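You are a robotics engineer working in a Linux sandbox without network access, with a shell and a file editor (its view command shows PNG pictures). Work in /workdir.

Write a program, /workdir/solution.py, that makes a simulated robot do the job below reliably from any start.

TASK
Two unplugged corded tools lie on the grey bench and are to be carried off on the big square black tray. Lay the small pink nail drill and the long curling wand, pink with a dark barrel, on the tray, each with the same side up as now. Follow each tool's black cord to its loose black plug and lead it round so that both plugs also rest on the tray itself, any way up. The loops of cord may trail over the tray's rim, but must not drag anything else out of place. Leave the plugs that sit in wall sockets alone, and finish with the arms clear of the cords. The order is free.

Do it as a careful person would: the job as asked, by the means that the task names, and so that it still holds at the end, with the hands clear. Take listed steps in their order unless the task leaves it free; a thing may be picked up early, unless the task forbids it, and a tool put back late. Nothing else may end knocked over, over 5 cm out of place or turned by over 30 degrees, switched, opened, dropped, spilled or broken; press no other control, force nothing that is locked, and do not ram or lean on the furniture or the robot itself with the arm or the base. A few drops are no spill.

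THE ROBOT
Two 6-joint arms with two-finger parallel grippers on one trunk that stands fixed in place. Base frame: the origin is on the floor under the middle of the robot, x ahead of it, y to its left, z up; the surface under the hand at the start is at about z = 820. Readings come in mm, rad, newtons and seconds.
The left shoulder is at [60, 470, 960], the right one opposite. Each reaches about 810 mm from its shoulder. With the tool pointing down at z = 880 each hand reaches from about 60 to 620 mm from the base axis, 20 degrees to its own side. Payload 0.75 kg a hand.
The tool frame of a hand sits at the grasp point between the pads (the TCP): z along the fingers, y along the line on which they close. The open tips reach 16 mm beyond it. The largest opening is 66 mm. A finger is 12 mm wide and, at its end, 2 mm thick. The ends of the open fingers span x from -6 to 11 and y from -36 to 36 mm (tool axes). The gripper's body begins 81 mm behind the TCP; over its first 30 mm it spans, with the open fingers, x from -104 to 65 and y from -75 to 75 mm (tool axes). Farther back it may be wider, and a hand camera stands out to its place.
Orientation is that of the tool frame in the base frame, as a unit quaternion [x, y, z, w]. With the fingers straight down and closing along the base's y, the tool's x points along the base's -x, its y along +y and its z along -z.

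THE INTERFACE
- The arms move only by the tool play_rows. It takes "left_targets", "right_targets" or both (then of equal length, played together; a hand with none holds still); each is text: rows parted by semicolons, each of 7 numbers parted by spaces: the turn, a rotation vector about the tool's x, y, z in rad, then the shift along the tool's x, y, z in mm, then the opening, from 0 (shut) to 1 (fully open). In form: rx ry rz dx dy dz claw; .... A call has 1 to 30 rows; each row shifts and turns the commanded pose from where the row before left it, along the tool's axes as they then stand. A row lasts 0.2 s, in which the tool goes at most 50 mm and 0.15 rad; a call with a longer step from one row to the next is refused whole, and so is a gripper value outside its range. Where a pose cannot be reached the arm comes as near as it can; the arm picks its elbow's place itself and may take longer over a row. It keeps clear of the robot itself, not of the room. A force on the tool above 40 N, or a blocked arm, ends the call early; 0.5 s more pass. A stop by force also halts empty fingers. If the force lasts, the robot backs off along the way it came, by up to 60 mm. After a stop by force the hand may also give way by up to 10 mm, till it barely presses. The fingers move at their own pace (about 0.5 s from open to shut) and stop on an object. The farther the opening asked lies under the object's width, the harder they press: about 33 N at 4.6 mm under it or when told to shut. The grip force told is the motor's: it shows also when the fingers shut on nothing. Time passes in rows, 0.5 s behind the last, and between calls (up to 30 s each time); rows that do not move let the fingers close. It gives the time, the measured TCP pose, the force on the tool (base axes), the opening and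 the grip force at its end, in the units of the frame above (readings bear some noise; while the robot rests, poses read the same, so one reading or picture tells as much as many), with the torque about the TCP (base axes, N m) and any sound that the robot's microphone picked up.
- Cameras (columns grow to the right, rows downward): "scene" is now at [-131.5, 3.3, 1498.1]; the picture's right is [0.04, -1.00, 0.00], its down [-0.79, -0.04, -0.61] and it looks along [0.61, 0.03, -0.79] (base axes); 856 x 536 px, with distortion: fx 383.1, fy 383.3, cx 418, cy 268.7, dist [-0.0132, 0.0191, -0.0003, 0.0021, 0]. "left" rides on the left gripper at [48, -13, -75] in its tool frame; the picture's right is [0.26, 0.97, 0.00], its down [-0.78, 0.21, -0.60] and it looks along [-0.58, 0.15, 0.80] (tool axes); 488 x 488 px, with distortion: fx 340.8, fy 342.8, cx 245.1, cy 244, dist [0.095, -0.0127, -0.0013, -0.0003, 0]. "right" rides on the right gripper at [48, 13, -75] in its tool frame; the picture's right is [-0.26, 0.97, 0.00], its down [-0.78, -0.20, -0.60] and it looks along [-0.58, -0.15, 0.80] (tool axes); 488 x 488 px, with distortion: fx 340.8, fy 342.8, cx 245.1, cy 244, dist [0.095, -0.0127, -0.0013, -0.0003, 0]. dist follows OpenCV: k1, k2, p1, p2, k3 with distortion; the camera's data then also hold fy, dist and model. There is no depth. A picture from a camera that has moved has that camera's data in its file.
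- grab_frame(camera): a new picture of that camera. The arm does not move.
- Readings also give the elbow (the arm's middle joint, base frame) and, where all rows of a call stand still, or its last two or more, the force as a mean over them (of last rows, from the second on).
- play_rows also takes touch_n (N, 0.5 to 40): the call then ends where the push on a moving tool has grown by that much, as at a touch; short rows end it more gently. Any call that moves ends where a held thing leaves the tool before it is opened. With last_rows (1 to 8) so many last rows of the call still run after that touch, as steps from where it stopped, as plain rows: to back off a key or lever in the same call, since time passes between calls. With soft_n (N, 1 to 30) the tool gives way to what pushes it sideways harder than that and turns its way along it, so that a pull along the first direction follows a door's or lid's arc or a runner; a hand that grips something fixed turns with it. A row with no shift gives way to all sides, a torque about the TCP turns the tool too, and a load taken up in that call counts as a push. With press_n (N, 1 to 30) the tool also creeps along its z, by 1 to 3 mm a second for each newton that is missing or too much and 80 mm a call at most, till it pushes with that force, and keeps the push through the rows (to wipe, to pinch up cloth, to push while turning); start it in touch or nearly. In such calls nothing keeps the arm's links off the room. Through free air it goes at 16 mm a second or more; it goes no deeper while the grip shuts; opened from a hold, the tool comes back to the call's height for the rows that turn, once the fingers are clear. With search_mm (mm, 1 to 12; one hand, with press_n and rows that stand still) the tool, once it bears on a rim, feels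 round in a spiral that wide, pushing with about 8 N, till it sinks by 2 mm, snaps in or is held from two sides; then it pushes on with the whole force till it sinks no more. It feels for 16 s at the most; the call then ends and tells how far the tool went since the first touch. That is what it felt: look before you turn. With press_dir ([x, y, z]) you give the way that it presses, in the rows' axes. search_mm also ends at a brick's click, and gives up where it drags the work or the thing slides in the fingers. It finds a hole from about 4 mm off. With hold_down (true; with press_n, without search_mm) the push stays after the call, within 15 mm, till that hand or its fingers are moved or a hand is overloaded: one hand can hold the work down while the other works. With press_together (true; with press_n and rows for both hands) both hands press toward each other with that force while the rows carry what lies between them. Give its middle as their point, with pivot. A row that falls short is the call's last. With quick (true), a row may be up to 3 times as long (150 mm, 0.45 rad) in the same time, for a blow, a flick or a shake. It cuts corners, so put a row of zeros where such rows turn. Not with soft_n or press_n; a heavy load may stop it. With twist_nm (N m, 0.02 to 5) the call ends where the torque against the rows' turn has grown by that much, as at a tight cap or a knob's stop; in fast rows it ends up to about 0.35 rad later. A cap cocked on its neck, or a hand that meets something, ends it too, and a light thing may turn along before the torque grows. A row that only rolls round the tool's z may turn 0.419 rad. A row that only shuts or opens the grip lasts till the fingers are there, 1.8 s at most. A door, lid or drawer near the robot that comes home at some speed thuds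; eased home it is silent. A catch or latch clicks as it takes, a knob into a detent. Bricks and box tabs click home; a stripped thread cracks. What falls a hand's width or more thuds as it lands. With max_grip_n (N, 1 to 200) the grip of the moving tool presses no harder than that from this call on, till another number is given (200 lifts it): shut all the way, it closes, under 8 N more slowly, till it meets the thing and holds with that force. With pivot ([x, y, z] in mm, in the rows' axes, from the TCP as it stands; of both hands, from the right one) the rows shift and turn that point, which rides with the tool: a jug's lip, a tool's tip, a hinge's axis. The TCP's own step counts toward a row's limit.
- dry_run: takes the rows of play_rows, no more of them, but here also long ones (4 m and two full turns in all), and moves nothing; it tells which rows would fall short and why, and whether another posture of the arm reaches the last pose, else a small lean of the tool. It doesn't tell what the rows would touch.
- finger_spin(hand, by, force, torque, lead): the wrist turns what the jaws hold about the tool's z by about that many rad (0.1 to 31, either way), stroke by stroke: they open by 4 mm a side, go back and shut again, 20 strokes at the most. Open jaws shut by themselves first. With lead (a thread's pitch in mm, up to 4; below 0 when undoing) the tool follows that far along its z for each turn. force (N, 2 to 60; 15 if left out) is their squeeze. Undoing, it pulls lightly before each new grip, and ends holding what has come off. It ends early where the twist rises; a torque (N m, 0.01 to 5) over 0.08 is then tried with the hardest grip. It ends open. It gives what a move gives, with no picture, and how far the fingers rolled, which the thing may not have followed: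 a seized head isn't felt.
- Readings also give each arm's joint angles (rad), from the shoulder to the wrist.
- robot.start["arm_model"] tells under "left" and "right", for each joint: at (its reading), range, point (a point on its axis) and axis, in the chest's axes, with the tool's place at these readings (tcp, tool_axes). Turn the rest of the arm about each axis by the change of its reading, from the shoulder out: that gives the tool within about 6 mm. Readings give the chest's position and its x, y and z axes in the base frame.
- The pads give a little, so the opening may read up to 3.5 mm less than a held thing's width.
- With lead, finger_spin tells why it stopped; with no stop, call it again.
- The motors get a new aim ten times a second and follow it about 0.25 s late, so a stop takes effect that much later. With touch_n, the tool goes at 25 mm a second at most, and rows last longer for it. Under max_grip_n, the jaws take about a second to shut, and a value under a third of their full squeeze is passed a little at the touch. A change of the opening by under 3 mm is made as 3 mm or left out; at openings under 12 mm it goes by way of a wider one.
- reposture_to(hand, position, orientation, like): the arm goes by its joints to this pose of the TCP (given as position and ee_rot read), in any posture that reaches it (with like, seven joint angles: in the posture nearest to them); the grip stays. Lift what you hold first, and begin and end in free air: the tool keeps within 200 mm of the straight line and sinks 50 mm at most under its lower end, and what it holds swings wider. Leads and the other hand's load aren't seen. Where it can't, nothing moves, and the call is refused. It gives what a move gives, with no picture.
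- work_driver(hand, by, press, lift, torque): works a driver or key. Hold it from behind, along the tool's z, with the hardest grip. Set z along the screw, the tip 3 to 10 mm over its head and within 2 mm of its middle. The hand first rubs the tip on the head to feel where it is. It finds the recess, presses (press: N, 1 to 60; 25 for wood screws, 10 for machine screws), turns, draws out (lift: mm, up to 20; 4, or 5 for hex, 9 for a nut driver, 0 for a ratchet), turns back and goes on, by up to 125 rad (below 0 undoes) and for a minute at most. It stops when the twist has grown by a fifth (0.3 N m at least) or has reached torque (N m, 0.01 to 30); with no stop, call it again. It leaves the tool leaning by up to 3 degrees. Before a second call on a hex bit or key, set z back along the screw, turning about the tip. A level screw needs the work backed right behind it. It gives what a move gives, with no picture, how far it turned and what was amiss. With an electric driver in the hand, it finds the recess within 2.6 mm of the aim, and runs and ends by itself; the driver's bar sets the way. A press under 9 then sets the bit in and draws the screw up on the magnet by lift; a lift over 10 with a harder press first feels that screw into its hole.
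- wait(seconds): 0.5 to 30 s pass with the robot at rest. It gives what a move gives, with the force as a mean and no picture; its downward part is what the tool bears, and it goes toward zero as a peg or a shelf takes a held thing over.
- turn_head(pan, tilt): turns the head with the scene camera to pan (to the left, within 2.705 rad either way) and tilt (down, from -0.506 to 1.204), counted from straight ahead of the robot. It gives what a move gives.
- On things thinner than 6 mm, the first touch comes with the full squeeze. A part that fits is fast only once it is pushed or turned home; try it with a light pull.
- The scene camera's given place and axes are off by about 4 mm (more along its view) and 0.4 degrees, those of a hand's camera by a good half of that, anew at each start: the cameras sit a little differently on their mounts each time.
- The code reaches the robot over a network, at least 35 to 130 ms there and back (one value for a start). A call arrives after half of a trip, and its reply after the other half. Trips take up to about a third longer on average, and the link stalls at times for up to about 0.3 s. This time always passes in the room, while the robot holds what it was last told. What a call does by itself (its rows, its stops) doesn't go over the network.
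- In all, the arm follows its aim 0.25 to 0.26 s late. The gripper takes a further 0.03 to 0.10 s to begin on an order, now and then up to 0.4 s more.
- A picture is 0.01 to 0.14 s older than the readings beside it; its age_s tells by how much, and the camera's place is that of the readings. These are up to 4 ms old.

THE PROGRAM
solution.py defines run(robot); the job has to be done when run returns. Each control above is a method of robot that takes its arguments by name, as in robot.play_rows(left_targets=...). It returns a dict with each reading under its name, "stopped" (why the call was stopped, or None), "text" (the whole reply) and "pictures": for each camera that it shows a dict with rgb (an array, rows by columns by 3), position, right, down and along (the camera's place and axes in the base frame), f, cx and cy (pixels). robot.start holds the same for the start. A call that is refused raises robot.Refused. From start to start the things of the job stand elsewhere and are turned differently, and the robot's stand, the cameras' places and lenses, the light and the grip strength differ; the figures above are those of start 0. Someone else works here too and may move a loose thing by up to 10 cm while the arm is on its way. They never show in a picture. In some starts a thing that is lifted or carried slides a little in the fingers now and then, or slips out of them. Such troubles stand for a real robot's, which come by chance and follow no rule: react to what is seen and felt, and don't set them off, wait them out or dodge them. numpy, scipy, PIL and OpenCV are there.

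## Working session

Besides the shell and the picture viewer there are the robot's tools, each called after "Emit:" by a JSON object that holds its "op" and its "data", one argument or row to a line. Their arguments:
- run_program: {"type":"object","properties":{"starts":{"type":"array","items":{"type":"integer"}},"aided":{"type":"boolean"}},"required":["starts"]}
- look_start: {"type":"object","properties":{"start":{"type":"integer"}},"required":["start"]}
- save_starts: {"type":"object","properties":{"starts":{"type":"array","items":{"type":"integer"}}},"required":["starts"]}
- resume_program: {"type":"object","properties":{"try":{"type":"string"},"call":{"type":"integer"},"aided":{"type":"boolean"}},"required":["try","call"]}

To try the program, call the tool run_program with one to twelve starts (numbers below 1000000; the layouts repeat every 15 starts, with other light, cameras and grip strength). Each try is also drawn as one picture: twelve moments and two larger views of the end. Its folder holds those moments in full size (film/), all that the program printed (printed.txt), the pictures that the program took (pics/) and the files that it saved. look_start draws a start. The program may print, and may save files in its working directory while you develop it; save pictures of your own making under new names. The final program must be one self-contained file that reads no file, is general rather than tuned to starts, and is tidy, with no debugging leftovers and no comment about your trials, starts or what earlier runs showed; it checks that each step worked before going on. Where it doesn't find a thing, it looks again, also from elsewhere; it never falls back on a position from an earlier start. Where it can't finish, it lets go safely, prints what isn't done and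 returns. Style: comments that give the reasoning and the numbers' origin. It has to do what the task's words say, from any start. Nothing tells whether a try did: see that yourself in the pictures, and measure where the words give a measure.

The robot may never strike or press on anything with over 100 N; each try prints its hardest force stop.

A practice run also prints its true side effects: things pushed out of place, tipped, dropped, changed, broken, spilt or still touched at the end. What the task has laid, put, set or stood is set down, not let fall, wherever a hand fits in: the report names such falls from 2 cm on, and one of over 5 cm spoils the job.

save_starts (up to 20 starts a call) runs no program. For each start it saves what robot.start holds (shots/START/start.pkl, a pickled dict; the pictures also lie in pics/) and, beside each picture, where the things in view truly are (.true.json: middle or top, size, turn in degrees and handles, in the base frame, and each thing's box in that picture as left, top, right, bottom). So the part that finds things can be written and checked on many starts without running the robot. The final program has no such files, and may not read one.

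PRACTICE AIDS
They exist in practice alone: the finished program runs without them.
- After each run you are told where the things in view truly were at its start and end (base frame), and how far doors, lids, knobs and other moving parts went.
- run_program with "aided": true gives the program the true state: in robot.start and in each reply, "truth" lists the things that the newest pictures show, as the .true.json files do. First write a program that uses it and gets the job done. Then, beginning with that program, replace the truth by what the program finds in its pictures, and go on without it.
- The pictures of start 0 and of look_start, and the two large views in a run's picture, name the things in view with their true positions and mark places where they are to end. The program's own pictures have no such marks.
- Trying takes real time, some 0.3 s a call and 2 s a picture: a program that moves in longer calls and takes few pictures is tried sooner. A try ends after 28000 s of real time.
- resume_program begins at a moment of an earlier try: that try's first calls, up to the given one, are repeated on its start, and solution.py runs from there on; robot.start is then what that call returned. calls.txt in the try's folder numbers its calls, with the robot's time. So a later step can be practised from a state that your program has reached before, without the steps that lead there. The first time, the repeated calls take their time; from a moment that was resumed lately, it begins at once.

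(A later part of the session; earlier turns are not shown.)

View /workdir/view/a.png

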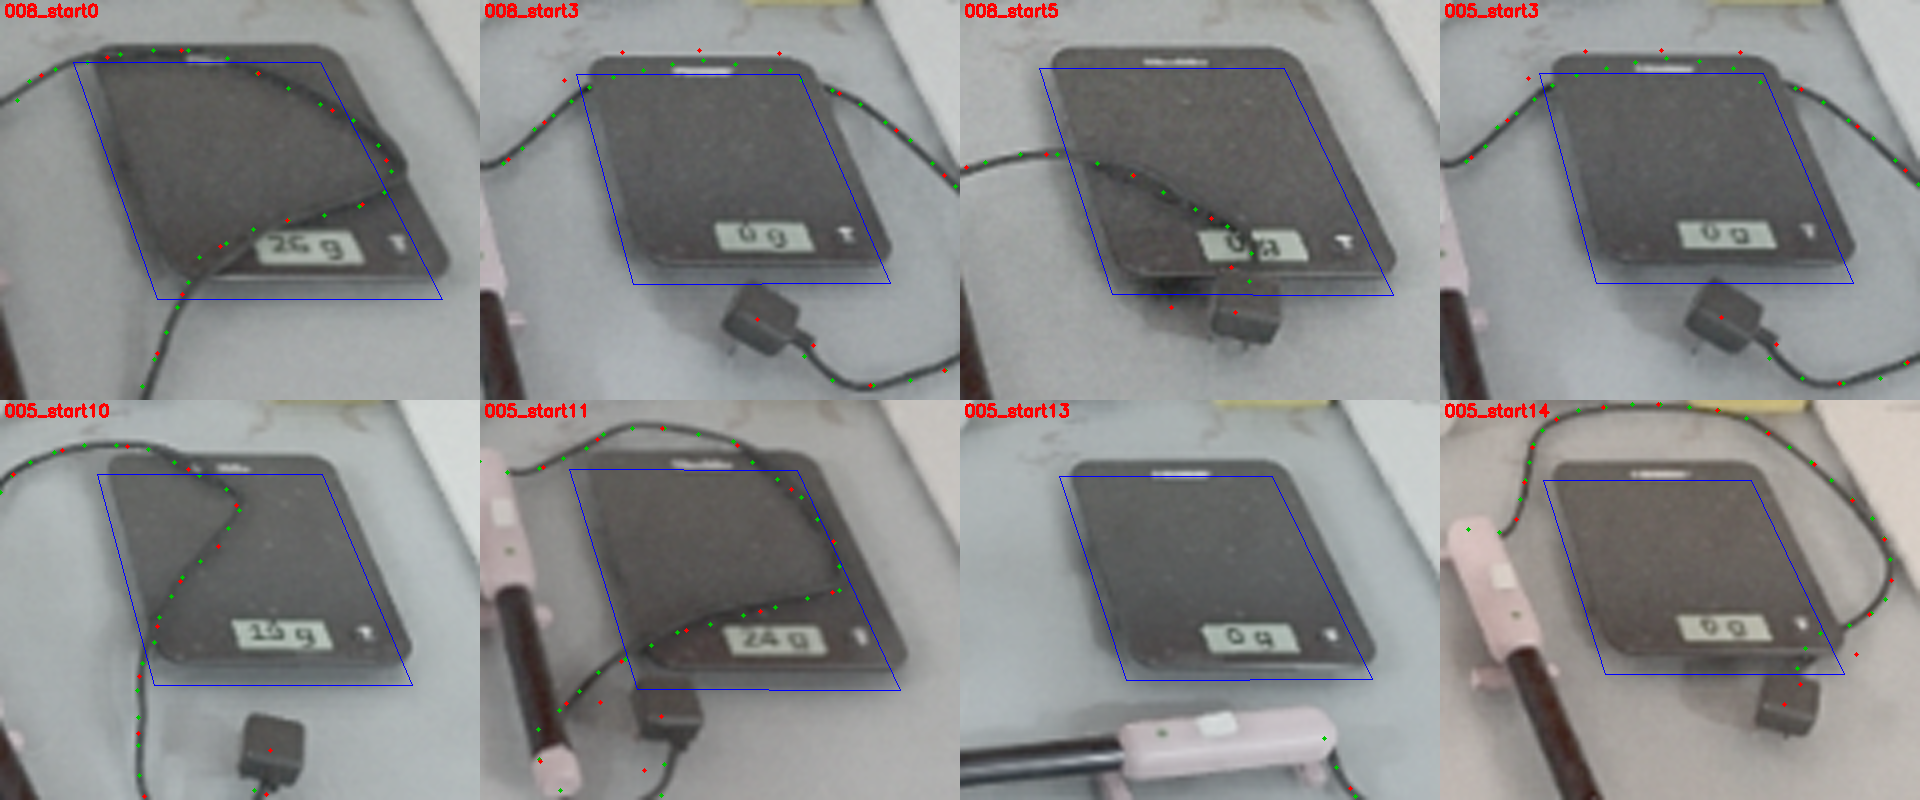

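View /workdir/view/b.png

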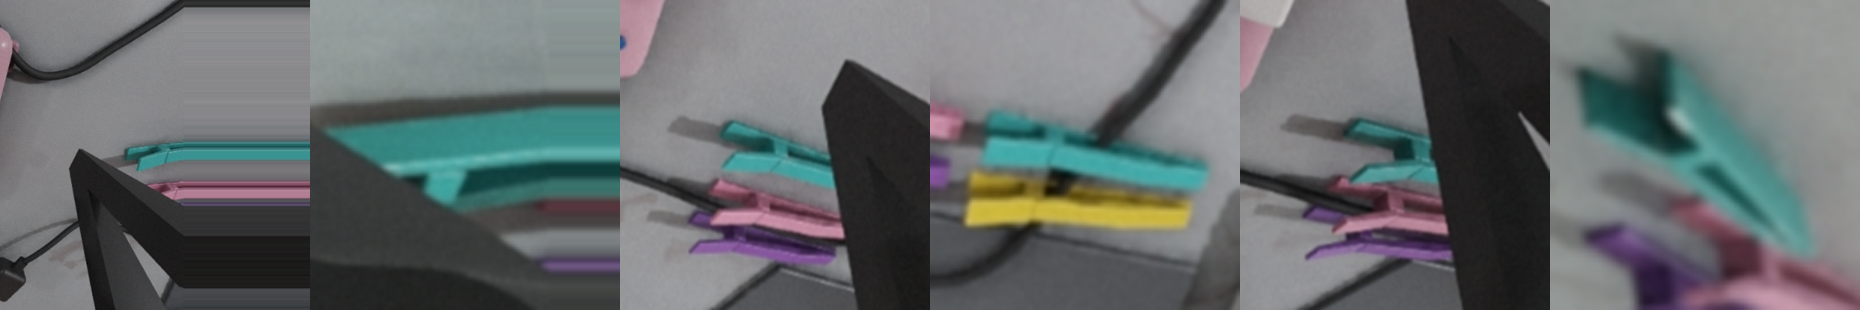

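```bash
cd /workdir/dev && cat parts/30_find.py parts/40_cords.py parts/50_survey.py parts/55_close.py
```

```text
# ---------------------------------------------------------------- finding the tray and the tools

def find_front_edge(view):
    """The x of the bench's front edge: where, coming from the robot, grey takes over."""
    plain = (view.light > 0.72) & (np.abs(view.red) < 0.1) & (np.abs(view.blue) < 0.1)
    share = view.from_above(plain, BENCH_Z)[:, np.abs(MAP_Y) < 450].mean(1)
    return MAP_X[np.argmax(ndimage.median_filter(share, 9) > 0.4)] + 3.0


def find_box(view, image, size, unknown):
    """The pose of a low box of this size, or None: a rectangle in which `image` is high
    just inside the border and low just outside. `unknown` pixels vote neither way."""
    seen = view.from_above(image * (1 - unknown) + 0.3 * unknown, BENCH_Z + 0.6 * size[2])[::2, ::2]
    span = np.arange(-240.0, 241.0, 2 * CELL)
    offsets = np.stack(np.meshgrid(span, span, [0.0], indexing="ij"), -1)[:, :, 0]
    best = (0.0, 0.0, 0.0, 0.0)
    limit = 45 if size[0] == size[1] else 90
    for yaw in np.radians(np.arange(-limit, limit, 4.5)):
        reach = outside(Pose((0, 0, 0), yaw), size, offsets)
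        inner, outer = (reach > -22) & (reach < -4), (reach > 4) & (reach < 22)
        score = cv2.filter2D(seen, -1, inner / inner.sum() - outer / outer.sum())
        score[:, np.abs(MAP_Y[::2]) > 640] = 0      # the parked hands
        i, j = np.unravel_index(score.argmax(), score.shape)
        best = max(best, (score[i, j], MAP_X[2 * i], MAP_Y[2 * j], yaw))
    if best[0] < 0.52:      # a corner of any larger thing makes under 0.5
        return None
    return fit_box(view, (2 * image - 1) * (1 - unknown), size, Pose((best[1], best[2], BENCH_Z), best[3]), 3)


def fit_box(view, vote, size, start, step):
    """Fit a low box's silhouette. Where the votes leave it open, it stays at `start`."""
    corners = standing_box(size)

    def pose_of(p):
        return Pose(start.position + (p[0], p[1], 0), start.yaw + p[2] / TRAY_HALF)

    return pose_of(climb(lambda p: view.overlap(vote, [pose_of(p).place(corners)]) - 5 * length(p),
                         np.zeros(3), [step] * 3)[1])


def tool_likeness(view, shape, pink, centres, yaw):
    """How well a tool with this heading matches at each centre; about 1 for the tool."""
    def mean(image, xs, ys, z=0.0):
        offsets = np.array([(x, y, z) for x in xs for y in ys], float) @ turn_z(yaw).T
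        return view.sample(image, centres[:, None] + offsets).mean(1)

    half = shape.size[0] / 2
    spine = np.linspace(8 - half, half - 8, 9)
    score = (mean(pink, spine, (-8, 0, 8)) - 0.5 * mean(pink, spine, (-30, 30))
             - 0.3 * mean(pink, (-half - 14, half + 18), (-5, 5)))
    depth = mean(view.red, spine, (-4, 4))
    if shape is WAND:
        return (score + 0.5 * (mean(view.dark, range(100, 200, 20), (-5, 5)) - 1)
                + 0.4 * (mean(pink, (218, 224), (-4, 4)) - 0.6) - 4 * np.maximum(depth - 0.16, 0))
    brown_bit = ramp(mean(view.red - view.blue, (101, 106, 111), (0,)), 0.06, 0.2)
    gaudy = mean(view.gaudy, np.linspace(-100, 100, 11), (-40, -20, 0, 20, 40))  # the hair clips
    return score + 0.25 * brown_bit - 4 * np.maximum(0.17 - depth, 0) - 1.5 * gaudy


def fit_tool(view, shape, vote, start, free_height):
    """Fit the silhouette of a tool's pink parts. Returns the pose and the share of
    the silhouette that is pink."""
    parts = [shape.body, WAND_TIP] if shape is WAND else [shape.body]
    area = view.mask([start.place(p) for p in parts]).sum()
    bright = ramp(view.light, 0.55, 0.75) * (vote < 0)      # where the barrel can't be

    def pose_of(p):
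        moved = start.place((p[0], p[1], 0.0))
        return Pose(view.at_height(moved, moved[2] + p[2]), start.yaw + p[3])

    def score(p):
        # The height is known to some 6 mm; the silhouette's size may correct that.
        doubt = 0.01 * area * (p[2] / 6) ** 2
        if shape is WAND:
            doubt += 0.6 * view.overlap(bright, [pose_of(p).place(WAND_BARREL)])
        return view.overlap(vote, [pose_of(p).place(part) for part in parts]) - doubt

    pose = pose_of(climb(score, np.zeros(4), (6, 4, 4 * free_height, 0.04))[1])
    placed = [pose.place(part) for part in parts]
    seen = max(view.overlap(vote != 0, placed), 0.4 * area, 1.0)
    return pose, view.overlap(vote > 0, placed) / seen


def find_tool(view, shape, tray, pink):
    """A tool's pose from the head camera, or None."""
    z = BENCH_Z + shape.rest
    core = blur(view.from_above(pink, z), 2.5) > 0.3
    core[(MAP_X < 150) | (MAP_X > 820)] = False
    centres = GRID[::2, ::2][core[::2, ::2]] + z * UP
    if not len(centres):
        return None
    yaws = np.radians(np.arange(-180, 180, 3))
    scores = np.array([tool_likeness(view, shape, pink, centres, yaw) for yaw in yaws])
    k, n = np.unravel_index(scores.argmax(), scores.shape)
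    if scores[k, n] < 0.5:
        return None
    centre = centres[n]
    if np.abs(tray.local(centre)[:2]).max() < TRAY_HALF:
        centre = view.at_height(centre, TRAY_FLOOR + shape.rest)
    return fit_tool(view, shape, 2 * pink - 0.9, Pose(centre, yaws[k]), False)[0]
# ---------------------------------------------------------------- finding the plugs and the cords

TRACE_Z = BENCH_Z + 8.0     # between a cord that lies flat and one that crosses a rim
TRACE_CELL = 2 * CELL
TRACE_STEP = 6              # cells; with 32 headings each step ends on its own cell
TRACE_HEADINGS = np.arange(32) * np.pi / 16
TRACE_MOVES = np.round(TRACE_STEP * along(TRACE_HEADINGS)[:, :2]).astype(int)


def tray_floor(view, tray):
    """The pixels that show the inside of the tray."""
    half = TRAY_INNER - 3
    square = [(x, y, 0.0) for x in (-half, half) for y in (-half, half)]
    floor, rim = (view.mask([tray.place(square) + (z - BENCH_Z) * UP]) for z in (TRAY_FLOOR, TRAY_RIM))
    return floor * rim > 0.5


def rubber_image(view, tray, span, big):
    """How much each pixel looks like cord or plug, and the brightness of what lies
    behind things narrower than `span` pixels. `big` masks the large dark things.

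    On the bench, rubber is darker than its background. On the tray it is lighter by
    some 0.1 and lacks the tray's brown tinge of 0.04.
    """
    smooth = blur(view.light, 1.0)
    disc = cv2.getStructuringElement(cv2.MORPH_ELLIPSE, (span, span))
    behind = cv2.morphologyEx(np.maximum(smooth, 0.9 * big), cv2.MORPH_CLOSE, disc)
    gloss = 0.2 * ramp(view.steepness(), 0.72, 0.85)    # seen from above, it mirrors the lamps
    rubber = ramp(view.light / np.maximum(behind, 0.05), 0.85, 0.7) * ramp(view.light - gloss, 0.64, 0.44)
    rubber = rubber * (1 - 0.7 * big)
    behind = np.where(big > 0.5, 0.4, behind)
    floor = tray_floor(view, tray)
    bare = floor & (smooth < 0.6)
    if bare.sum() > 200:
        bare &= smooth < np.percentile(smooth[bare], 70)
        weight = np.maximum(blur(bare, span / 2), 1e-6)
        light, red = (blur(image * bare, span / 2) / weight for image in (view.light, view.red))
        contrast = np.maximum(view.light - light, 0) / 0.1 + (red - view.red) / 0.04
        rubber[floor] = (ramp(contrast, 0.3, 1.0) * ramp(view.light, 1.05, 0.9))[floor]
    return rubber * ramp(np.maximum(np.abs(view.red), np.abs(view.blue)), 0.13, 0.07), behind


def plug_candidates(view, rubber):
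    """Places of rubber blobs of a plug's size, as (score, centre), the best first."""
    z = BENCH_Z + PLUG.rest
    span = np.arange(-46.0, 47.0, CELL)
    radius = np.hypot(*np.meshgrid(span, span))
    core, ring = radius < 17, (radius > 34) & (radius < 44)
    score = cv2.filter2D(view.from_above(rubber, z), -1, core / core.sum() - 0.6 * ring / ring.sum())
    score[(MAP_X < 170) | (MAP_X > 780)] = 0     # the wall sockets lie beyond
    score[:, np.abs(MAP_Y) > 700] = 0            # and so do the parked hands
    peaks = (score == ndimage.maximum_filter(score, 21)) & (score > 0.45)
    order = np.argsort(-score[peaks])[:8]
    return list(zip(score[peaks][order], GRID[peaks][order] + z * UP))


def step_costs(view, rubber, behind, tray, hidden, front_edge):
    """What it costs a traced cord to pass each cell with each heading: 0 along a
    visible line of rubber, 1 over bare bench, about half where a cord could be unseen."""
    floor = tray_floor(view, tray)
    # A cord dims the bench by over 0.45 in log brightness, a dark thing by about 0.12.
    expected = 0.12 + 0.33 * ramp(behind, 0.45, 0.85)
    ink = view.from_above(-np.log(np.maximum(view.light, 0.05)), TRACE_Z)
    on_tray = view.from_above(rubber * floor, TRACE_Z)
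    expected = np.maximum(view.from_above(expected, TRACE_Z), 0.12)
    reach = np.abs(tray.local(GRID)[..., :2]).max(-1)
    expected[reach < TRAY_HALF + 3] = 1e3       # the rim would pass for a cord
    blank = 0.55 + 0.45 * ramp(view.from_above(behind, TRACE_Z), 0.5, 0.7)
    blank[reach < TRAY_INNER - 12] = 0.8
    blank[hidden] = blank[MAP_X < front_edge] = 0.45
    cells = np.stack(np.meshgrid(np.arange(len(MAP_Y)), np.arange(len(MAP_X))), -1)[::2, ::2]

    def shifted(image, offset):
        return cv2.remap(image, (cells + offset[1::-1] / CELL).astype(np.float32), None,
                         cv2.INTER_LINEAR, borderMode=cv2.BORDER_REPLICATE)

    span = np.arange(-14.0, 15.0, CELL)
    offsets = np.stack(np.meshgrid(span, span, [0.0], indexing="ij"), -1)[:, :, 0]
    costs = []
    for angle, move in zip(TRACE_HEADINGS, TRACE_MOVES):
        local = offsets @ turn_z(angle)
        kernel = np.exp(-(local[..., 1] / 2.0) ** 2) * (np.abs(local[..., 0]) < 11)
        middle, side = np.r_[-move, 0] * TRACE_CELL / 2, along(angle + np.pi / 2)
        line = 0.0
        for image, full in ((ink, shifted(expected, middle)), (on_tray, 0.5)):
            image = cv2.filter2D(image, -1, kernel / kernel.sum())
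            for off in (-1.5, 1.5):
                left, mid, right = (shifted(image, middle + (off + d) * side) for d in (-8, 0, 8))
                line = np.maximum(line, ramp((mid - np.maximum(left, right)) / full, 0.15, 1.0))
        if abs(np.cos(angle)) < 0.5:            # the edge itself would pass for a cord
            line[MAP_X[::2] < front_edge + 4] *= 0.25
        costs.append(shifted(blur(blank, 3), middle) * (1 - line))
    return np.array(costs, np.float32)


class Trace:
    """The cheapest lines of a cord's length from one point to everywhere, by dynamic
    programming over place and heading. The fixed length forbids short cuts where a
    cord crosses itself or is hidden. Costs are counted in hundredths, for speed."""

    BENDS = (2, 4, 8, 11, 14, 17)   # each further 11 degrees within one step
    KINK = 200                      # any turn at all: a raised loop seen edge-on
    NEVER = 20000

    def __init__(self, costs, start, cord_length):
        self.steps = cord_length / (TRACE_STEP * TRACE_CELL)
        self.places = GRID[::2, ::2] + TRACE_Z * UP
        costs = np.round(100 * costs).astype(np.int16)
        first = np.minimum(length(self.places - start) ** 2 / 2, self.NEVER).astype(np.int16)
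        self.totals = [np.repeat(first[None], 32, 0)]
        for _ in range(int(self.steps) + 4):
            total = self.totals[-1][np.arange(-len(self.BENDS), 32 + len(self.BENDS)) % 32]
            for bend in self.BENDS:
                total = np.minimum(total[1:-1], np.minimum(total[:-2], total[2:]) + bend)
            total = np.minimum(total, total.min(0) + self.KINK)
            total[:, :TRACE_STEP] = total[:, :, :TRACE_STEP] = self.NEVER   # no way round the map
            self.totals.append(costs + [np.roll(t, m, (0, 1)) for t, m in zip(total, TRACE_MOVES)])

    def line_to(self, centre, yaw):
        """(cost, line) of the best cord that runs into a plug seen at this place, and
        with this heading if that is known."""
        offset = centre - self.places
        i, j = np.nonzero(length(offset) < 50)
        aim = wrap(TRACE_HEADINGS[:, None] - heading(offset[i, j]))
        ending = 1.5 * aim ** 2 + ((length(offset[i, j]) + PLUG.anchor[0]) / 10) ** 2
        if yaw is not None:
            ending += 20 * wrap(heading(offset[i, j]) - yaw) ** 2
        options = np.array([total[:, i, j] / 100 + ending + 0.08 * (n - self.steps) ** 2
                            for n, total in enumerate(self.totals)])
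        steps, k, m = np.unravel_index(options.argmin(), options.shape)
        turns = np.abs((np.arange(32) + 16) % 32 - 16)
        bends = np.r_[0, np.cumsum(self.BENDS), [self.KINK] * 16][turns]
        cells = [np.array([i[m], j[m]])]
        for total in self.totals[:steps][::-1]:
            cells.append((cells[-1] - TRACE_MOVES[k]) % total.shape[1:])
            k = np.argmin(total[:, cells[-1][0], cells[-1][1]] + np.roll(bends, k))
        return options.min(), self.places[tuple(np.array(cells[::-1]).T)]


def fit_plug(view, vote, start, yaws, doubt):
    """Fit a plug's silhouette near a pose, from each of these headings. The cord may
    have rolled it. `doubt` is the cost of 1 rad of roll or 10 mm of height, as a share
    of the silhouette. Returns the pose and the share of the silhouette that is rubber."""
    area = view.mask(parts_of(PLUG, start)).sum()

    def score(p):
        penalty = doubt * area * (p[4] ** 2 + ((p[2] - start.position[2]) / 10) ** 2)
        pose = Pose(view.at_height(np.r_[p[:2], start.position[2]], p[2]), p[3], p[4])
        return view.overlap(vote, parts_of(PLUG, pose)) - penalty

    _, p = max((climb(score, (*start.position, yaw, start.roll), (4, 4, 3, 0.2, 0.3)) for yaw in yaws),
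               key=lambda fit: fit[0])
    pose = Pose(view.at_height(np.r_[p[:2], start.position[2]], p[2]), p[3], p[4])
    seen = max(view.overlap(vote != 0, parts_of(PLUG, pose)), 0.4 * area, 1.0)
    return pose, view.overlap(vote > 0, parts_of(PLUG, pose)) / seen
# ---------------------------------------------------------------- the survey

class NotFound(Exception):
    pass


class Survey:
    """All that one picture of the head camera shows.

    What the robot has done and seen since the last one helps to settle doubts, as where
    the two cords run together: `expected` holds, for each tool, points of its cord up to
    the plug's middle; `sighted` the pose of its plug, if a hand camera has seen that;
    `missed` places where a hand camera has found nothing.
    """

    def __init__(self, picture, expected=(), sighted=(), missed=()):
        middle = (GRID[..., 0] > 260) & (GRID[..., 0] < 700) & (np.abs(GRID[..., 1]) < 540)
        self.view = view = View(picture, GRID[middle][::13] + BENCH_Z * UP)
        self.find_boxes()
        self.tools, pink = {}, view.pink
        covered = np.zeros(view.shape, np.float32)
        for shape in (WAND, DRILL):
            self.tools[shape] = pose = find_tool(view, shape, self.tray, pink * (1 - covered))
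            if pose is None:
                raise NotFound("the " + shape.name)
            covered = np.maximum(covered, cv2.dilate(view.mask(parts_of(shape, pose)), np.ones((3, 3))))
        # 1/11 rad is twice a plug's width, as the head sees it.
        rubber, behind = rubber_image(view, self.tray, int(picture["f"] / 11) | 1, self.big)
        self.rubber, self.covered = rubber * (1 - covered), covered
        hidden = view.from_above(np.max([covered, view.gaudy, pink], 0), TRACE_Z) > 0.4
        costs = step_costs(view, self.rubber, behind, self.tray, hidden, self.front_edge)
        self.follow_cords(costs, expected, sighted, missed)

    def find_boxes(self):
        view = self.view
        self.front_edge = find_front_edge(view)
        # The robot's own dark base shows in front of the bench.
        big = view.mask([rounded_box((0, -700, BENCH_Z), (self.front_edge - 2, 700, BENCH_Z + 2), 1)])
        self.tray = find_box(view, view.dark, TRAY_SIZE, np.maximum(big, view.pink))
        if self.tray is None:
            raise NotFound("the tray")
        big = np.maximum(big, view.mask([self.tray.place(standing_box(TRAY_SIZE))]))
        lilac = ramp(blur(view.blue + view.red, 1), 0.02, 0.06) * ramp(view.blue, 0.0, 0.025)
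        self.mixer = find_box(view, lilac, MIXER_SIZE, big)
        self.scale = find_box(view, view.dark, SCALE_SIZE, big)
        if self.scale is not None:
            big = np.maximum(big, view.mask([self.scale.place(standing_box(SCALE_SIZE))]))
        self.big = ramp(blur(big, 0.7), 0.1, 0.6)

    def follow_cords(self, costs, expected, sighted, missed):
        """Trace each tool's cord to each blob that could be a plug, and keep the best pair."""
        view = self.view
        blobs = [(score - 0.3 * any(length(centre - place) < 25 for place in missed), centre)
                 for score, centre in plug_candidates(view, self.rubber)]
        options = []
        for shape, pose in self.tools.items():
            astray, ends = 0.0, [(score, centre, None) for score, centre in blobs]
            if shape in expected:
                line = resample(view.at_height(expected[shape], TRACE_Z), 200)
                astray = 0.15 * ramp(distance_to(marked(line)), 30, 120)[::2, ::2]
                ends = [(score - 0.3 * ramp(length(centre - expected[shape][-1]), 20, 140), centre, None)
                        for score, centre in blobs]
            if shape in sighted:
                ends = [(1.0, sighted[shape].position, sighted[shape].yaw)]
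            trace = Trace(costs + astray, view.at_height(pose.place(shape.anchor), TRACE_Z),
                          CORD_LENGTH[shape])
            options.append([])
            for score, centre, yaw in ends:
                cost, line = trace.line_to(view.at_height(centre, TRACE_Z), yaw)
                options[-1].append((cost - 20 * score, centre, line))
        pairs = [(a, b) for a in options[0] for b in options[1] if length(a[1] - b[1]) > 30]
        if not pairs:
            raise NotFound("a plug")
        note("pairs", [(round(float(a[0] + b[0]), 1), a[1][:2].round().tolist(), b[1][:2].round().tolist()) for a, b in sorted(pairs, key=lambda p: p[0][0] + p[1][0])[:3]])  #DEV
        self.plugs, self.lines = {}, {}
        vote = (2 * self.rubber - 1) * (1 - self.covered) * np.maximum(1 - self.big, tray_floor(view, self.tray))
        for shape, (_, centre, line) in zip(self.tools, min(pairs, key=lambda pair: pair[0][0] + pair[1][0])):
            if outside(self.tray, TRAY_SIZE, centre) < 0:
                centre = view.at_height(centre, TRAY_FLOOR + PLUG.rest)
            yaw = heading(view.at_height(centre, TRACE_Z) - line[-1])
            self.plugs[shape] = (sighted[shape] if shape in sighted else
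                                 fit_plug(view, vote, Pose(centre, yaw), yaw + np.array([-0.3, 0.3]), 0.05)[0])
            self.lines[shape] = line

    def tray_in(self, picture):
        """The tray's pose in a later picture from the same head pose, with an arm in the way.
        The tray can't be where the bench shows, nor where another dark thing was before."""
        view = View(picture, self.bare_bench(), self.view.grey)
        before = view.mask([self.tray.place(standing_box(TRAY_SIZE))])
        possible = np.maximum(ramp(view.light, 0.8, 0.62), view.pink) * np.maximum(before, 1 - self.view.dark)
        return fit_box(view, 2 * possible - 1, TRAY_SIZE, self.tray, 8)

    def bare_bench(self):
        """Points of the bench's top with nothing on or near them."""
        view = self.view
        plain = (np.abs(blur(view.light, 1) - 1) < 0.2) & (np.maximum(view.pink, view.gaudy) < 0.3)
        bare = (distance_to(view.from_above(plain, BENCH_Z) < 0.5) > 16) & (GRID[..., 0] < 760)
        return GRID[::3, ::3][bare[::3, ::3]] + BENCH_Z * UP

    def on_tray(self, shape):
        """Whether this tool, and whether its plug, lies inside the rim and on no other thing."""
        things = [(s, pose) for s in self.tools for s, pose in ((s, self.tools[s]), (PLUG, self.plugs[s]))]
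        answers = []
        for kind, pose in ((shape, self.tools[shape]), (PLUG, self.plugs[shape])):
            discs = discs_at(kind, pose.position, pose.yaw)
            # Of two things that overlap, the smaller one counts as lying on top.
            under = [discs_at(s, p.position, p.yaw) for s, p in things
                     if p is not pose and s.size[0] >= kind.size[0]]
            answers.append(tray_margin(self.tray, kind, discs) > -6
                           and all(gaps(discs[:1] if kind is PLUG else discs, d).min() > -12 for d in under))
        return answers
# ---------------------------------------------------------------- close looks with a hand camera

def edge_images(view):
    """For 12 directions across an edge, how clear an edge each pixel has. A step of 15 %
    in brightness counts in full, so a plug on the tray counts as much as on the bench."""
    angles, images = np.arange(12) * np.pi / 12, 0.0
    for channel in (np.log(view.light + 0.05), 2.0 * view.red / (blur(view.light, 1) + 0.1)):
        down, right = np.gradient(blur(channel, 1.3))
        across = np.abs([right * np.cos(a) + down * np.sin(a) for a in angles])
        images = np.maximum(images, np.tanh(np.maximum(across - np.roll(across, 6, 0) - 0.008, 0) / 0.035))
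    return images


def outline_of(view, parts):
    """Pixels along the silhouette of two convex parts, and the direction across it at each."""
    hulls = [cv2.convexHull(view.project(part).astype(np.float32))[:, 0] for part in parts]
    pixels, directions = [], []
    for hull, other, count in zip(hulls, hulls[::-1], (61, 31)):
        ring = resample(np.vstack([hull, hull[:1]]), count)
        middles = (ring[1:] + ring[:-1]) / 2
        free = [cv2.pointPolygonTest(other, tuple(point), False) < 0 for point in middles]
        pixels.append(middles[free])
        directions.append(np.round(heading(np.diff(ring, axis=0))[free] * 12 / np.pi + 6).astype(int) % 12)
    return np.vstack(pixels), np.concatenate(directions)


def plug_close_up(view, expected, spread):
    """The plug's pose and a measure of the match (over 0.5 for a plug), from its outline.
    `spread` is how far in mm it may lie from where it is expected."""
    edges = edge_images(view)
    not_rubber = blur(np.maximum(ramp(view.light, 0.6, 0.95), view.gaudy), 2)
    filling = 0.6 * PLUG.body[::13]
    pixel = length(expected.position - view.eye) / view.lens["f"]
    shifts = np.stack(np.meshgrid(*[np.arange(-2.5 * spread, 2.5 * spread, 2.0) / pixel] * 2), -1).reshape(-1, 2)

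    def match(pose, images, shift):
        pixels, directions = outline_of(view, parts_of(PLUG, pose))
        limit = np.array(view.shape[::-1]) - 1
        (u, v), (a, b) = (np.clip(p + shift[:, None] + 0.5, 0, limit).astype(int).T
                          for p in (pixels, view.project(pose.place(filling))))
        doubt = (0.02 * (length(shift) * pixel / spread) ** 2 + 0.015 * pose.roll ** 2 + 0.03 * pose.dip ** 2
                 + 0.02 * ((pose.position[2] - expected.position[2]) / 8) ** 2
                 + 0.04 * min(abs(wrap(pose.yaw - expected.yaw)), 1.0))
        return images[directions[:, None], v, u].mean(0) - 0.3 * not_rubber[b, a].mean(0) - doubt

    coarse = np.array([blur(cv2.dilate(image, np.ones((5, 5))), 1.5) for image in edges])
    fine = np.array([blur(cv2.dilate(image, np.ones((3, 3))), 1.2) for image in edges])
    starts = []
    for yaw in expected.yaw + np.radians(np.arange(0, 360, 15)):
        for tilt in ((0.0, 0.0), (-0.6, 0.0), (0.6, 0.0), (1.5, 0.0), (0.0, 0.8)):
            scores = match(Pose(expected.position, yaw, *tilt), coarse, shifts)
            moved = expected.position + view.axes[:, :2] @ shifts[scores.argmax()] * pixel
            starts.append((scores.max(), *view.at_height(moved, expected.position[2]), yaw, *tilt))

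    def pose_of(p):
        return Pose(view.at_height(np.r_[p[:2], expected.position[2]], p[2]), *p[3:])

    def score(p):
        far = 0.02 * (length(p[:2] - expected.position[:2]) / spread) ** 2
        return match(pose_of(p), fine, np.zeros((1, 2)))[0] - far

    value, best = max((climb(score, start[1:], (2, 2, 5, 0.12, 0.25, 0.25), 3)
                       for start in sorted(starts)[-8:]), key=lambda fit: fit[0])
    return pose_of(best), value


def tool_close_up(view, shape, expected):
    """A tool's pose and the share of its silhouette that is pink. Dark pixels may be a
    finger or a cord in front of it, so they count little."""
    hue, lit = blur(view.red / (view.light + 0.1), 1.5), view.light > 0.5
    inside = lit & (view.mask([expected.place(shape.body)]) > 0.5)
    if inside.sum() < 100:
        return expected, 0.0
    # The wand is so pale that the threshold has to come from the picture itself. The
    # bench beside it catches up to half of its hue.
    plain, full = np.percentile(hue[lit], 30).clip(-0.03, 0.02), np.percentile(hue[inside], 75)
    pink = ramp((hue - plain) / max(full - plain, 0.05), 0.42, 0.68)
    pink *= ramp(view.light, 0.36, 0.5) * (1 - view.gaudy)
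    pink[ndimage.binary_fill_holes(pink > 0.9)] = 1     # the switch and the lamp
    return fit_tool(view, shape, (2 * pink - 0.9) * (1 - 0.6 * view.dark), expected, True)
```

```bash
cd /workdir/dev && cat parts/60_model.py parts/65_reach.py parts/70_bench.py
```

```text
# ---------------------------------------------------------------- the cord's model

LINKS = 16              # about 55 mm each; the last one is the plug
BENDING_LENGTH = 185.0  # the cube root of stiffness over weight per length
FRICTION = 0.45
PLUG_FRICTION = 0.45    # a plug tumbles over its pins sooner than it would slide
PLUG_WEIGHT = 1100.0    # forces are counted in mm of cord that weigh as much
ROOT_STIFFNESS = 3.0    # of the joint in the tool, against the others
MEMORY = 0.7            # how far a cord strives back to the shape in which it first lay


def skew(v):
    matrix = np.zeros(v.shape + (3,), v.dtype)
    matrix[..., [2, 0, 1], [1, 2, 0]] = v
    return matrix - matrix.swapaxes(-1, -2)


def small_turn(v):
    """Like turn(), for short vectors, and much quicker (Cayley's formula)."""
    half = skew(v / 2)
    return np.eye(3, dtype=v.dtype) + (half + half @ half) * (2 / (1 + (v * v).sum(-1) / 4))[..., None, None]


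def turn_between(start, end):
    """The rotation vectors, in the base frame, that take one set of frames to another."""
    m = end @ np.ascontiguousarray(start.swapaxes(-1, -2))
    sine = (m - m.swapaxes(-1, -2))[..., [2, 0, 1], [1, 2, 0]]
    size = length(sine) + 1e-6
    return sine * (np.arctan2(size, m[..., 0, 0] + m[..., 1, 1] + m[..., 2, 2] - 1) / size)[..., None]


class Cords:
    """Many copies of one cord: a chain of springy links, fixed in its tool, that sags,
    rests on the bench and slides there with friction. Each link's frame has x along it."""

    FIELDS = ("root", "root_axes", "frames", "rest", "stuck", "load", "tension", "stiffness", "friction")
    CHAIN = 2 * np.eye(LINKS) - np.eye(LINKS, k=1) - np.eye(LINKS, k=-1)
    MOVED_BY = np.kron(np.tri(LINKS), np.ones((3, 3))).astype(np.float32)

    def __init__(self, shape, pose, points):
        """One cord, at ease as it runs through these points, the last being the plug's middle."""
        self.root, self.root_axes = pose.place(shape.anchor), pose.axes
        steps = np.diff(np.vstack([self.root, points]), axis=0)
        link = length(steps[:-1]).mean()
        self.lengths = np.float32(length(steps))
        self.weights = np.float32([link] * (LINKS - 1) + [PLUG_WEIGHT])
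        self.radii = np.float32([CORD_RADIUS] * (LINKS - 2) + [PLUG.rest - 4] * 2)
        self.frames = turn_z(heading(steps)) @ turn(np.outer(np.arcsin(unit(steps)[:, 2]), (0, -1, 0)))
        self.rest = np.vstack([pose.axes[None], self.frames[:-1]]).swapaxes(1, 2) @ self.frames
        self.stuck, self.load, self.tension = points[:, :2], self.weights, self.weights
        self.stiffness, self.friction = BENDING_LENGTH ** 3 / link, [FRICTION] * (LINKS - 2) + [PLUG_FRICTION] * 2
        for name in Cords.FIELDS:
            setattr(self, name, np.float32([getattr(self, name)]))

    def take(self, index):
        """Copies of the cords with these indices."""
        other = copy.copy(self)
        for name in self.FIELDS:
            setattr(other, name, getattr(self, name)[np.asarray(index)])
        return other

    def nodes(self):
        return self.root[:, None] + np.cumsum(self.lengths[:, None] * self.frames[..., 0], 1)

    def moments(self):
        """The moment with which each joint turns the link after it."""
        eased = np.concatenate([self.root_axes[:, None], self.frames[:, :-1]], 1) @ self.rest
        moments = self.stiffness[:, None, None] * turn_between(self.frames, eased)
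        moments[:, 0] *= ROOT_STIFFNESS
        return moments

    def settle(self, ground, plug=None, pull=None):
        """Let the cords come to rest, by a few Newton steps on the links' turns.

        `plug` holds the plugs' (positions, axes) while they are in the hand. `pull` ties
        the nodes to where they stick with springs this stiff, in place of friction.
        """
        count, eye = len(self.root), np.eye(3, dtype=np.float32)
        chain = self.CHAIN.copy()
        chain[-1, -1] = 1 if plug is None else 31
        chain[0, 0] = 1 + ROOT_STIFFNESS
        springs = self.stiffness[:, None, None] * np.kron(chain + 0.02 * np.eye(LINKS), eye).astype(np.float32)
        for _ in range(4):
            tangents = self.frames[..., 0]
            arms, nodes = self.lengths[:, None] * tangents, self.nodes()
            moments = self.moments()
            torques = moments.copy()
            torques[:, :-1] -= moments[:, 1:]

            # Each node is held along three directions: x and y by friction, and the ground's normal.
            under = ground[cell_of(nodes)]
            ways = np.tile(eye, (count, LINKS, 1, 1))
            ways[:, :, 2, :2] = -under[..., 1:3]
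            gap = nodes[..., 2] - self.radii - under[..., 0] - 1
            slip = nodes[..., :2] - self.stuck
            firm = np.empty_like(nodes)
            firm[..., :2] = (self.friction * self.load / np.maximum(length(slip), 2)
                             if pull is None else pull)[..., None]
            firm[..., 2] = self.weights / (1 + np.maximum(gap, 0))
            pushes = -firm * np.dstack([slip, np.minimum(gap, 0)])
            if plug is not None:
                ways[:, -1], firm[:, -1] = eye, 500
                pushes[:, -1] = 500 * (plug[0] - nodes[:, -1])
                torques[:, -1] += 30 * self.stiffness[:, None] * turn_between(self.frames[:, -1], plug[1])

            levers = skew(arms).reshape(count, -1, 3)
            torques += np.cross(arms, self.carried(pushes, ways))
            slopes = ways.reshape(count, -1, 3) @ levers.swapaxes(1, 2) * self.MOVED_BY
            system = slopes.swapaxes(1, 2) @ (slopes * (firm + 0.1).reshape(count, -1, 1)) + springs
            swing = (self.tension * self.lengths)[..., None, None] * (
                eye - tangents[..., None] * tangents[..., None, :])     # a taut link resists turning
            np.einsum("biaic->biac", system.reshape(count, LINKS, 3, LINKS, 3))[...] += swing
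            step = np.linalg.solve(system, torques.reshape(count, -1, 1))
            pushes -= firm * (slopes @ step).reshape(firm.shape)
            self.load = 0.5 * self.load + 0.5 * np.where(gap < 3, pushes[..., 2], 0).clip(0, 3 * self.weights)
            self.tension = length(self.carried(pushes, ways))
            step *= 0.5 / np.maximum(np.abs(step).max(1, keepdims=True), 0.5)
            self.frames = small_turn(step.reshape(arms.shape)) @ self.frames
        if pull is None:
            slip = self.nodes()[..., :2] - self.stuck
            self.stuck = self.stuck + slip * (1 - 2 / np.maximum(length(slip), 2))[..., None]

    def carried(self, pushes, ways):
        """The force that each link passes on."""
        forces = (pushes[..., None, :] @ ways)[..., 0, :]
        forces[..., 2] -= self.weights
        return np.cumsum(forces[:, ::-1], 1)[:, ::-1]
# ---------------------------------------------------------------- what the arms can do

UPPER_ARM, FOREARM, HAND = 306.0, 300.0, 200.0      # from the robot's arm model
WRIST_REACH = 570.0     # of 606: stretched further, the joints' friction passes for a collision
DOWN = np.diag([-1.0, 1.0, -1.0])

# The fingers' backs and the corners of the gripper's body and camera, in the tool frame.
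HAND_POINTS = np.array([(x, y, -40) for x in (-15, 20) for y in (-52, 52)]
                       + [(x, y, -81) for x in (-45, 45) for y in (-75, 0, 75)]
                       + [(-104, 0, -95), (70, 0, -70), (0, 0, -200)], float)


def shoulder_of(side):
    """Side is 1 for the left arm and -1 for the right one."""
    return np.array([60.0, 0.0, 960.0]) + np.multiply.outer(side, (0.0, 470.0, 0.0))


def within_reach(side, position, axes):
    """The hand's axes, leant away from the shoulder just enough for the wrist to reach."""
    out, fingers = position - shoulder_of(side), axes[..., 2]
    far = length(out)
    allowed = np.arccos(np.clip((far ** 2 + HAND ** 2 - WRIST_REACH ** 2) / (2 * HAND * far), -1, 1))
    actual = np.arccos(np.clip((fingers * out).sum(-1) / far, -1, 1))
    return turn(unit(np.cross(fingers, out)) * np.maximum(actual - allowed, 0)[..., None]) @ axes


def posture(side, positions, axes):
    """The wrist's place from the shoulder and its three joints' angles, with the elbow up,
    along paths of the hand."""
    wrist = positions - HAND * axes[..., 2] - shoulder_of(side)
    far = length(wrist)
    slope = np.arcsin(wrist[..., 2] / far) - np.arccos(
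        np.clip((far ** 2 + FOREARM ** 2 - UPPER_ARM ** 2) / (2 * far * FOREARM), -1, 1))
    forearm = along(heading(wrist)) * np.cos(slope)[..., None] + np.multiply.outer(np.sin(slope), UP)
    level, hinge = along(heading(wrist) + np.pi / 2), unit(np.cross(forearm, axes[..., 2]))
    bend = np.arccos(np.clip((forearm * axes[..., 2]).sum(-1), -1, 1))
    twist = np.arccos(np.clip((level * hinge).sum(-1), -1, 1))
    roll = np.unwrap(np.arctan2((hinge * axes[..., 0]).sum(-1), (hinge * axes[..., 1]).sum(-1)))
    return wrist, twist, bend, np.abs(roll)


def strain(side, positions, axes):
    """A cost for paths of the hand; infinite where a joint would come near its end or
    the wrist would pass through straight."""
    wrist, twist, bend, roll = posture(side, positions, axes)
    far = length(wrist)
    barred = ((far > WRIST_REACH + 2) | (far < 150) | (twist > 1.3) | (bend < 0.33) | (bend > 2.05)
              | (roll > 2.8) | (np.abs(heading(wrist)) > 1.9) | (length(wrist[..., :2]) < 110))
    return np.where(barred, np.inf, 0.3 * ramp(far, 540, 570) + 0.6 * ramp(bend, 0.55, 0.33)
                    + 0.5 * ramp(roll, 2.4, 2.8) + 0.5 * ramp(twist, 0.7, 1.3)).max(-1)
# ---------------------------------------------------------------- the bench as one cord meets it

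def discs_at(shape, positions, yaws):
    """A thing's footprint as discs (x, y, radius), for one pose or many."""
    return shape.discs @ turn_z(yaws).swapaxes(-1, -2) + (positions * (1, 1, 0))[..., None, :]


def gaps(first, second):
    """For each of the first discs, the gap to the nearest of the second."""
    first, second = first[..., None, :], second[..., None, :, :]
    return (length(first[..., :2] - second[..., :2]) - first[..., 2] - second[..., 2]).min(-1)


def tray_margin(tray, shape, discs):
    """How far inside the rim a thing lies. A plug's sleeve may stand out over it."""
    discs = discs[..., :1, :] if shape is PLUG else discs
    return (TRAY_INNER - TRAY_HALF - outside(tray, TRAY_SIZE, discs) - discs[..., 2]).min(-1)


def as_discs(nodes):
    return nodes * (1, 1, 0) + (0, 0, CORD_RADIUS)


class Bench:
    """Maps of all but one tool and its plug: the ground on which its cord lies, what
    that cord may drag or catch on, and what the hand has to clear."""

    def __init__(self, survey, shape):
        view, self.survey = survey.view, survey
        self.height, self.drag, self.snag = np.zeros((3,) + GRID.shape[:2], np.float32)
        on_bench = (GRID[..., 0] > survey.front_edge + 20) & (np.abs(GRID[..., 1]) < 740)
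        free = on_bench & ~grown(view.from_above(survey.big + survey.covered, TRACE_Z) > 0.5, 14)

        def region(image, radius):
            return opened((view.from_above(image, TRACE_Z) > 0.5) & free, radius)

        # Drag is the cost of each mm that a cord slides on a thing: light ones go along.
        # Snag is the cost of each mm that it presses on into a thing's side.
        foil = region(ndimage.binary_closing(blur(view.blue, 1.5) < -0.04, iterations=3), 20)
        self.add(grown(foil, 6), 1, drag=0.06)
        coloured = region(view.gaudy, 3)
        coloured |= region(view.pink, 3) & grown(coloured, 45)
        standing = region(view.light > 1.14, 10) & ~grown(foil, 10) | coloured & (GRID[..., 0] > 690)
        if survey.mixer is not None:
            standing &= outside(survey.mixer, MIXER_SIZE, GRID) > 30
        standing &= (GRID[..., 0] > 660) | (np.abs(GRID[..., 1]) > 560)         # not glare on the bench
        self.add(grown(standing, 10), 150, drag=0.01)
        self.add(grown(coloured & ~standing, 14), 18, drag=0.06, snag=0.06)     # hair clips
        if survey.scale is not None:
            self.add(outside(survey.scale, SCALE_SIZE, GRID) < 8, SCALE_SIZE[2], drag=0.003, snag=0.12)
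        if survey.mixer is not None:
            self.add(outside(survey.mixer, MIXER_SIZE, GRID) < 8, MIXER_SIZE[2], drag=0.001, snag=0.02)
        rim = outside(survey.tray, TRAY_SIZE, GRID)
        self.add(rim < 6, TRAY_SIZE[2], snag=0.004)
        self.add(rim < -11, TRAY_FLOOR - BENCH_Z)

        other = DRILL if shape is WAND else WAND
        self.others = np.vstack([discs_at(s, p.position, p.yaw)
                                 for s, p in ((other, survey.tools[other]), (PLUG, survey.plugs[other]))])
        self.other_cord = as_discs(survey.lines[other])
        self.add(np.any([grown(marked(self.others[self.others[:, 2] > r - 8]), r) for r in (12, 20, 28)], 0),
                 36, drag=0.01, snag=0.03)

        lying = blur(np.where(self.height < 100, self.height, 0), 5)
        self.ground = np.float32(np.dstack([BENCH_Z + lying, *np.gradient(lying, CELL)]))
        self.tall = self.height.copy()
        self.tall[MAP_X < 200] = 20                                 # the robot's base
        self.tall[MAP_X > 800] = 300                                # the row of bottles
        for side in (1, -1):
            self.tall[length((GRID - shoulder_of(side))[..., :2]) < 100] = 200
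        if survey.mixer is not None:
            x, y, _ = np.moveaxis(survey.mixer.local(GRID), -1, 0)
            self.tall[(np.abs(y) < 55) & (x > -140)] = 500          # its head overhangs its foot
            self.add((np.abs(y) < 50) & (x > 50), 500, drag=0.02)
        self.room = distance_to((self.tall > 0) | ~on_bench)

    def add(self, mask, height, drag=0.0, snag=0.0):
        self.height[mask], self.drag[mask], self.snag[mask] = height, drag, snag

    def cord_points(self, shape):
        """The traced cord as the model's nodes: on the ground, and rising to its two ends."""
        survey, view = self.survey, self.survey.view
        tool, plug, line = survey.tools[shape], survey.plugs[shape], survey.lines[shape].copy()
        line[[0, -1]] = view.at_height(np.array([tool.place(shape.anchor), plug.place(PLUG.anchor)]), TRACE_Z)
        points = resample(line, LINKS)[1:]
        if survey.scale is not None:
            # A cord that only skirts the scale lies beside or behind it, not on top.
            depth = -outside(survey.scale, SCALE_SIZE, points)
            if depth.max() < 25:
                points += unit((points - survey.scale.position) * (1, 1, 0)) * (depth + 18).clip(0)[:, None]
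        z = self.ground[cell_of(points)][:, 0] + CORD_RADIUS
        z[-3:] = np.maximum(z[-3:], plug.position[2] - np.array([20, 10, 0]))
        z[0] = max(z[0], tool.position[2] - 6)
        return np.vstack([view.at_height(points, z), plug.position])

    def rubbing(self, before, after):
        """The cost of one step of the cords' motion."""
        cells = cell_of(after)
        top, moved = BENCH_Z + self.height[cells], np.maximum(length((after - before)[..., :2]) - 0.5, 0)
        return (moved * (self.drag[cells] * ramp(after[..., 2] - top, 22, 6)
                         + self.snag[cells] * ramp(before[..., 2] - top, -1, -10))).max(-1)

    def bumping(self, points, clearance):
        """The cost of these points of a hand or its load coming near what stands about."""
        room = points[..., 2] - BENCH_Z - self.tall[cell_of(points)]
        return 6 * ramp(room.reshape(len(points), -1).min(1), clearance, clearance - 25)
```

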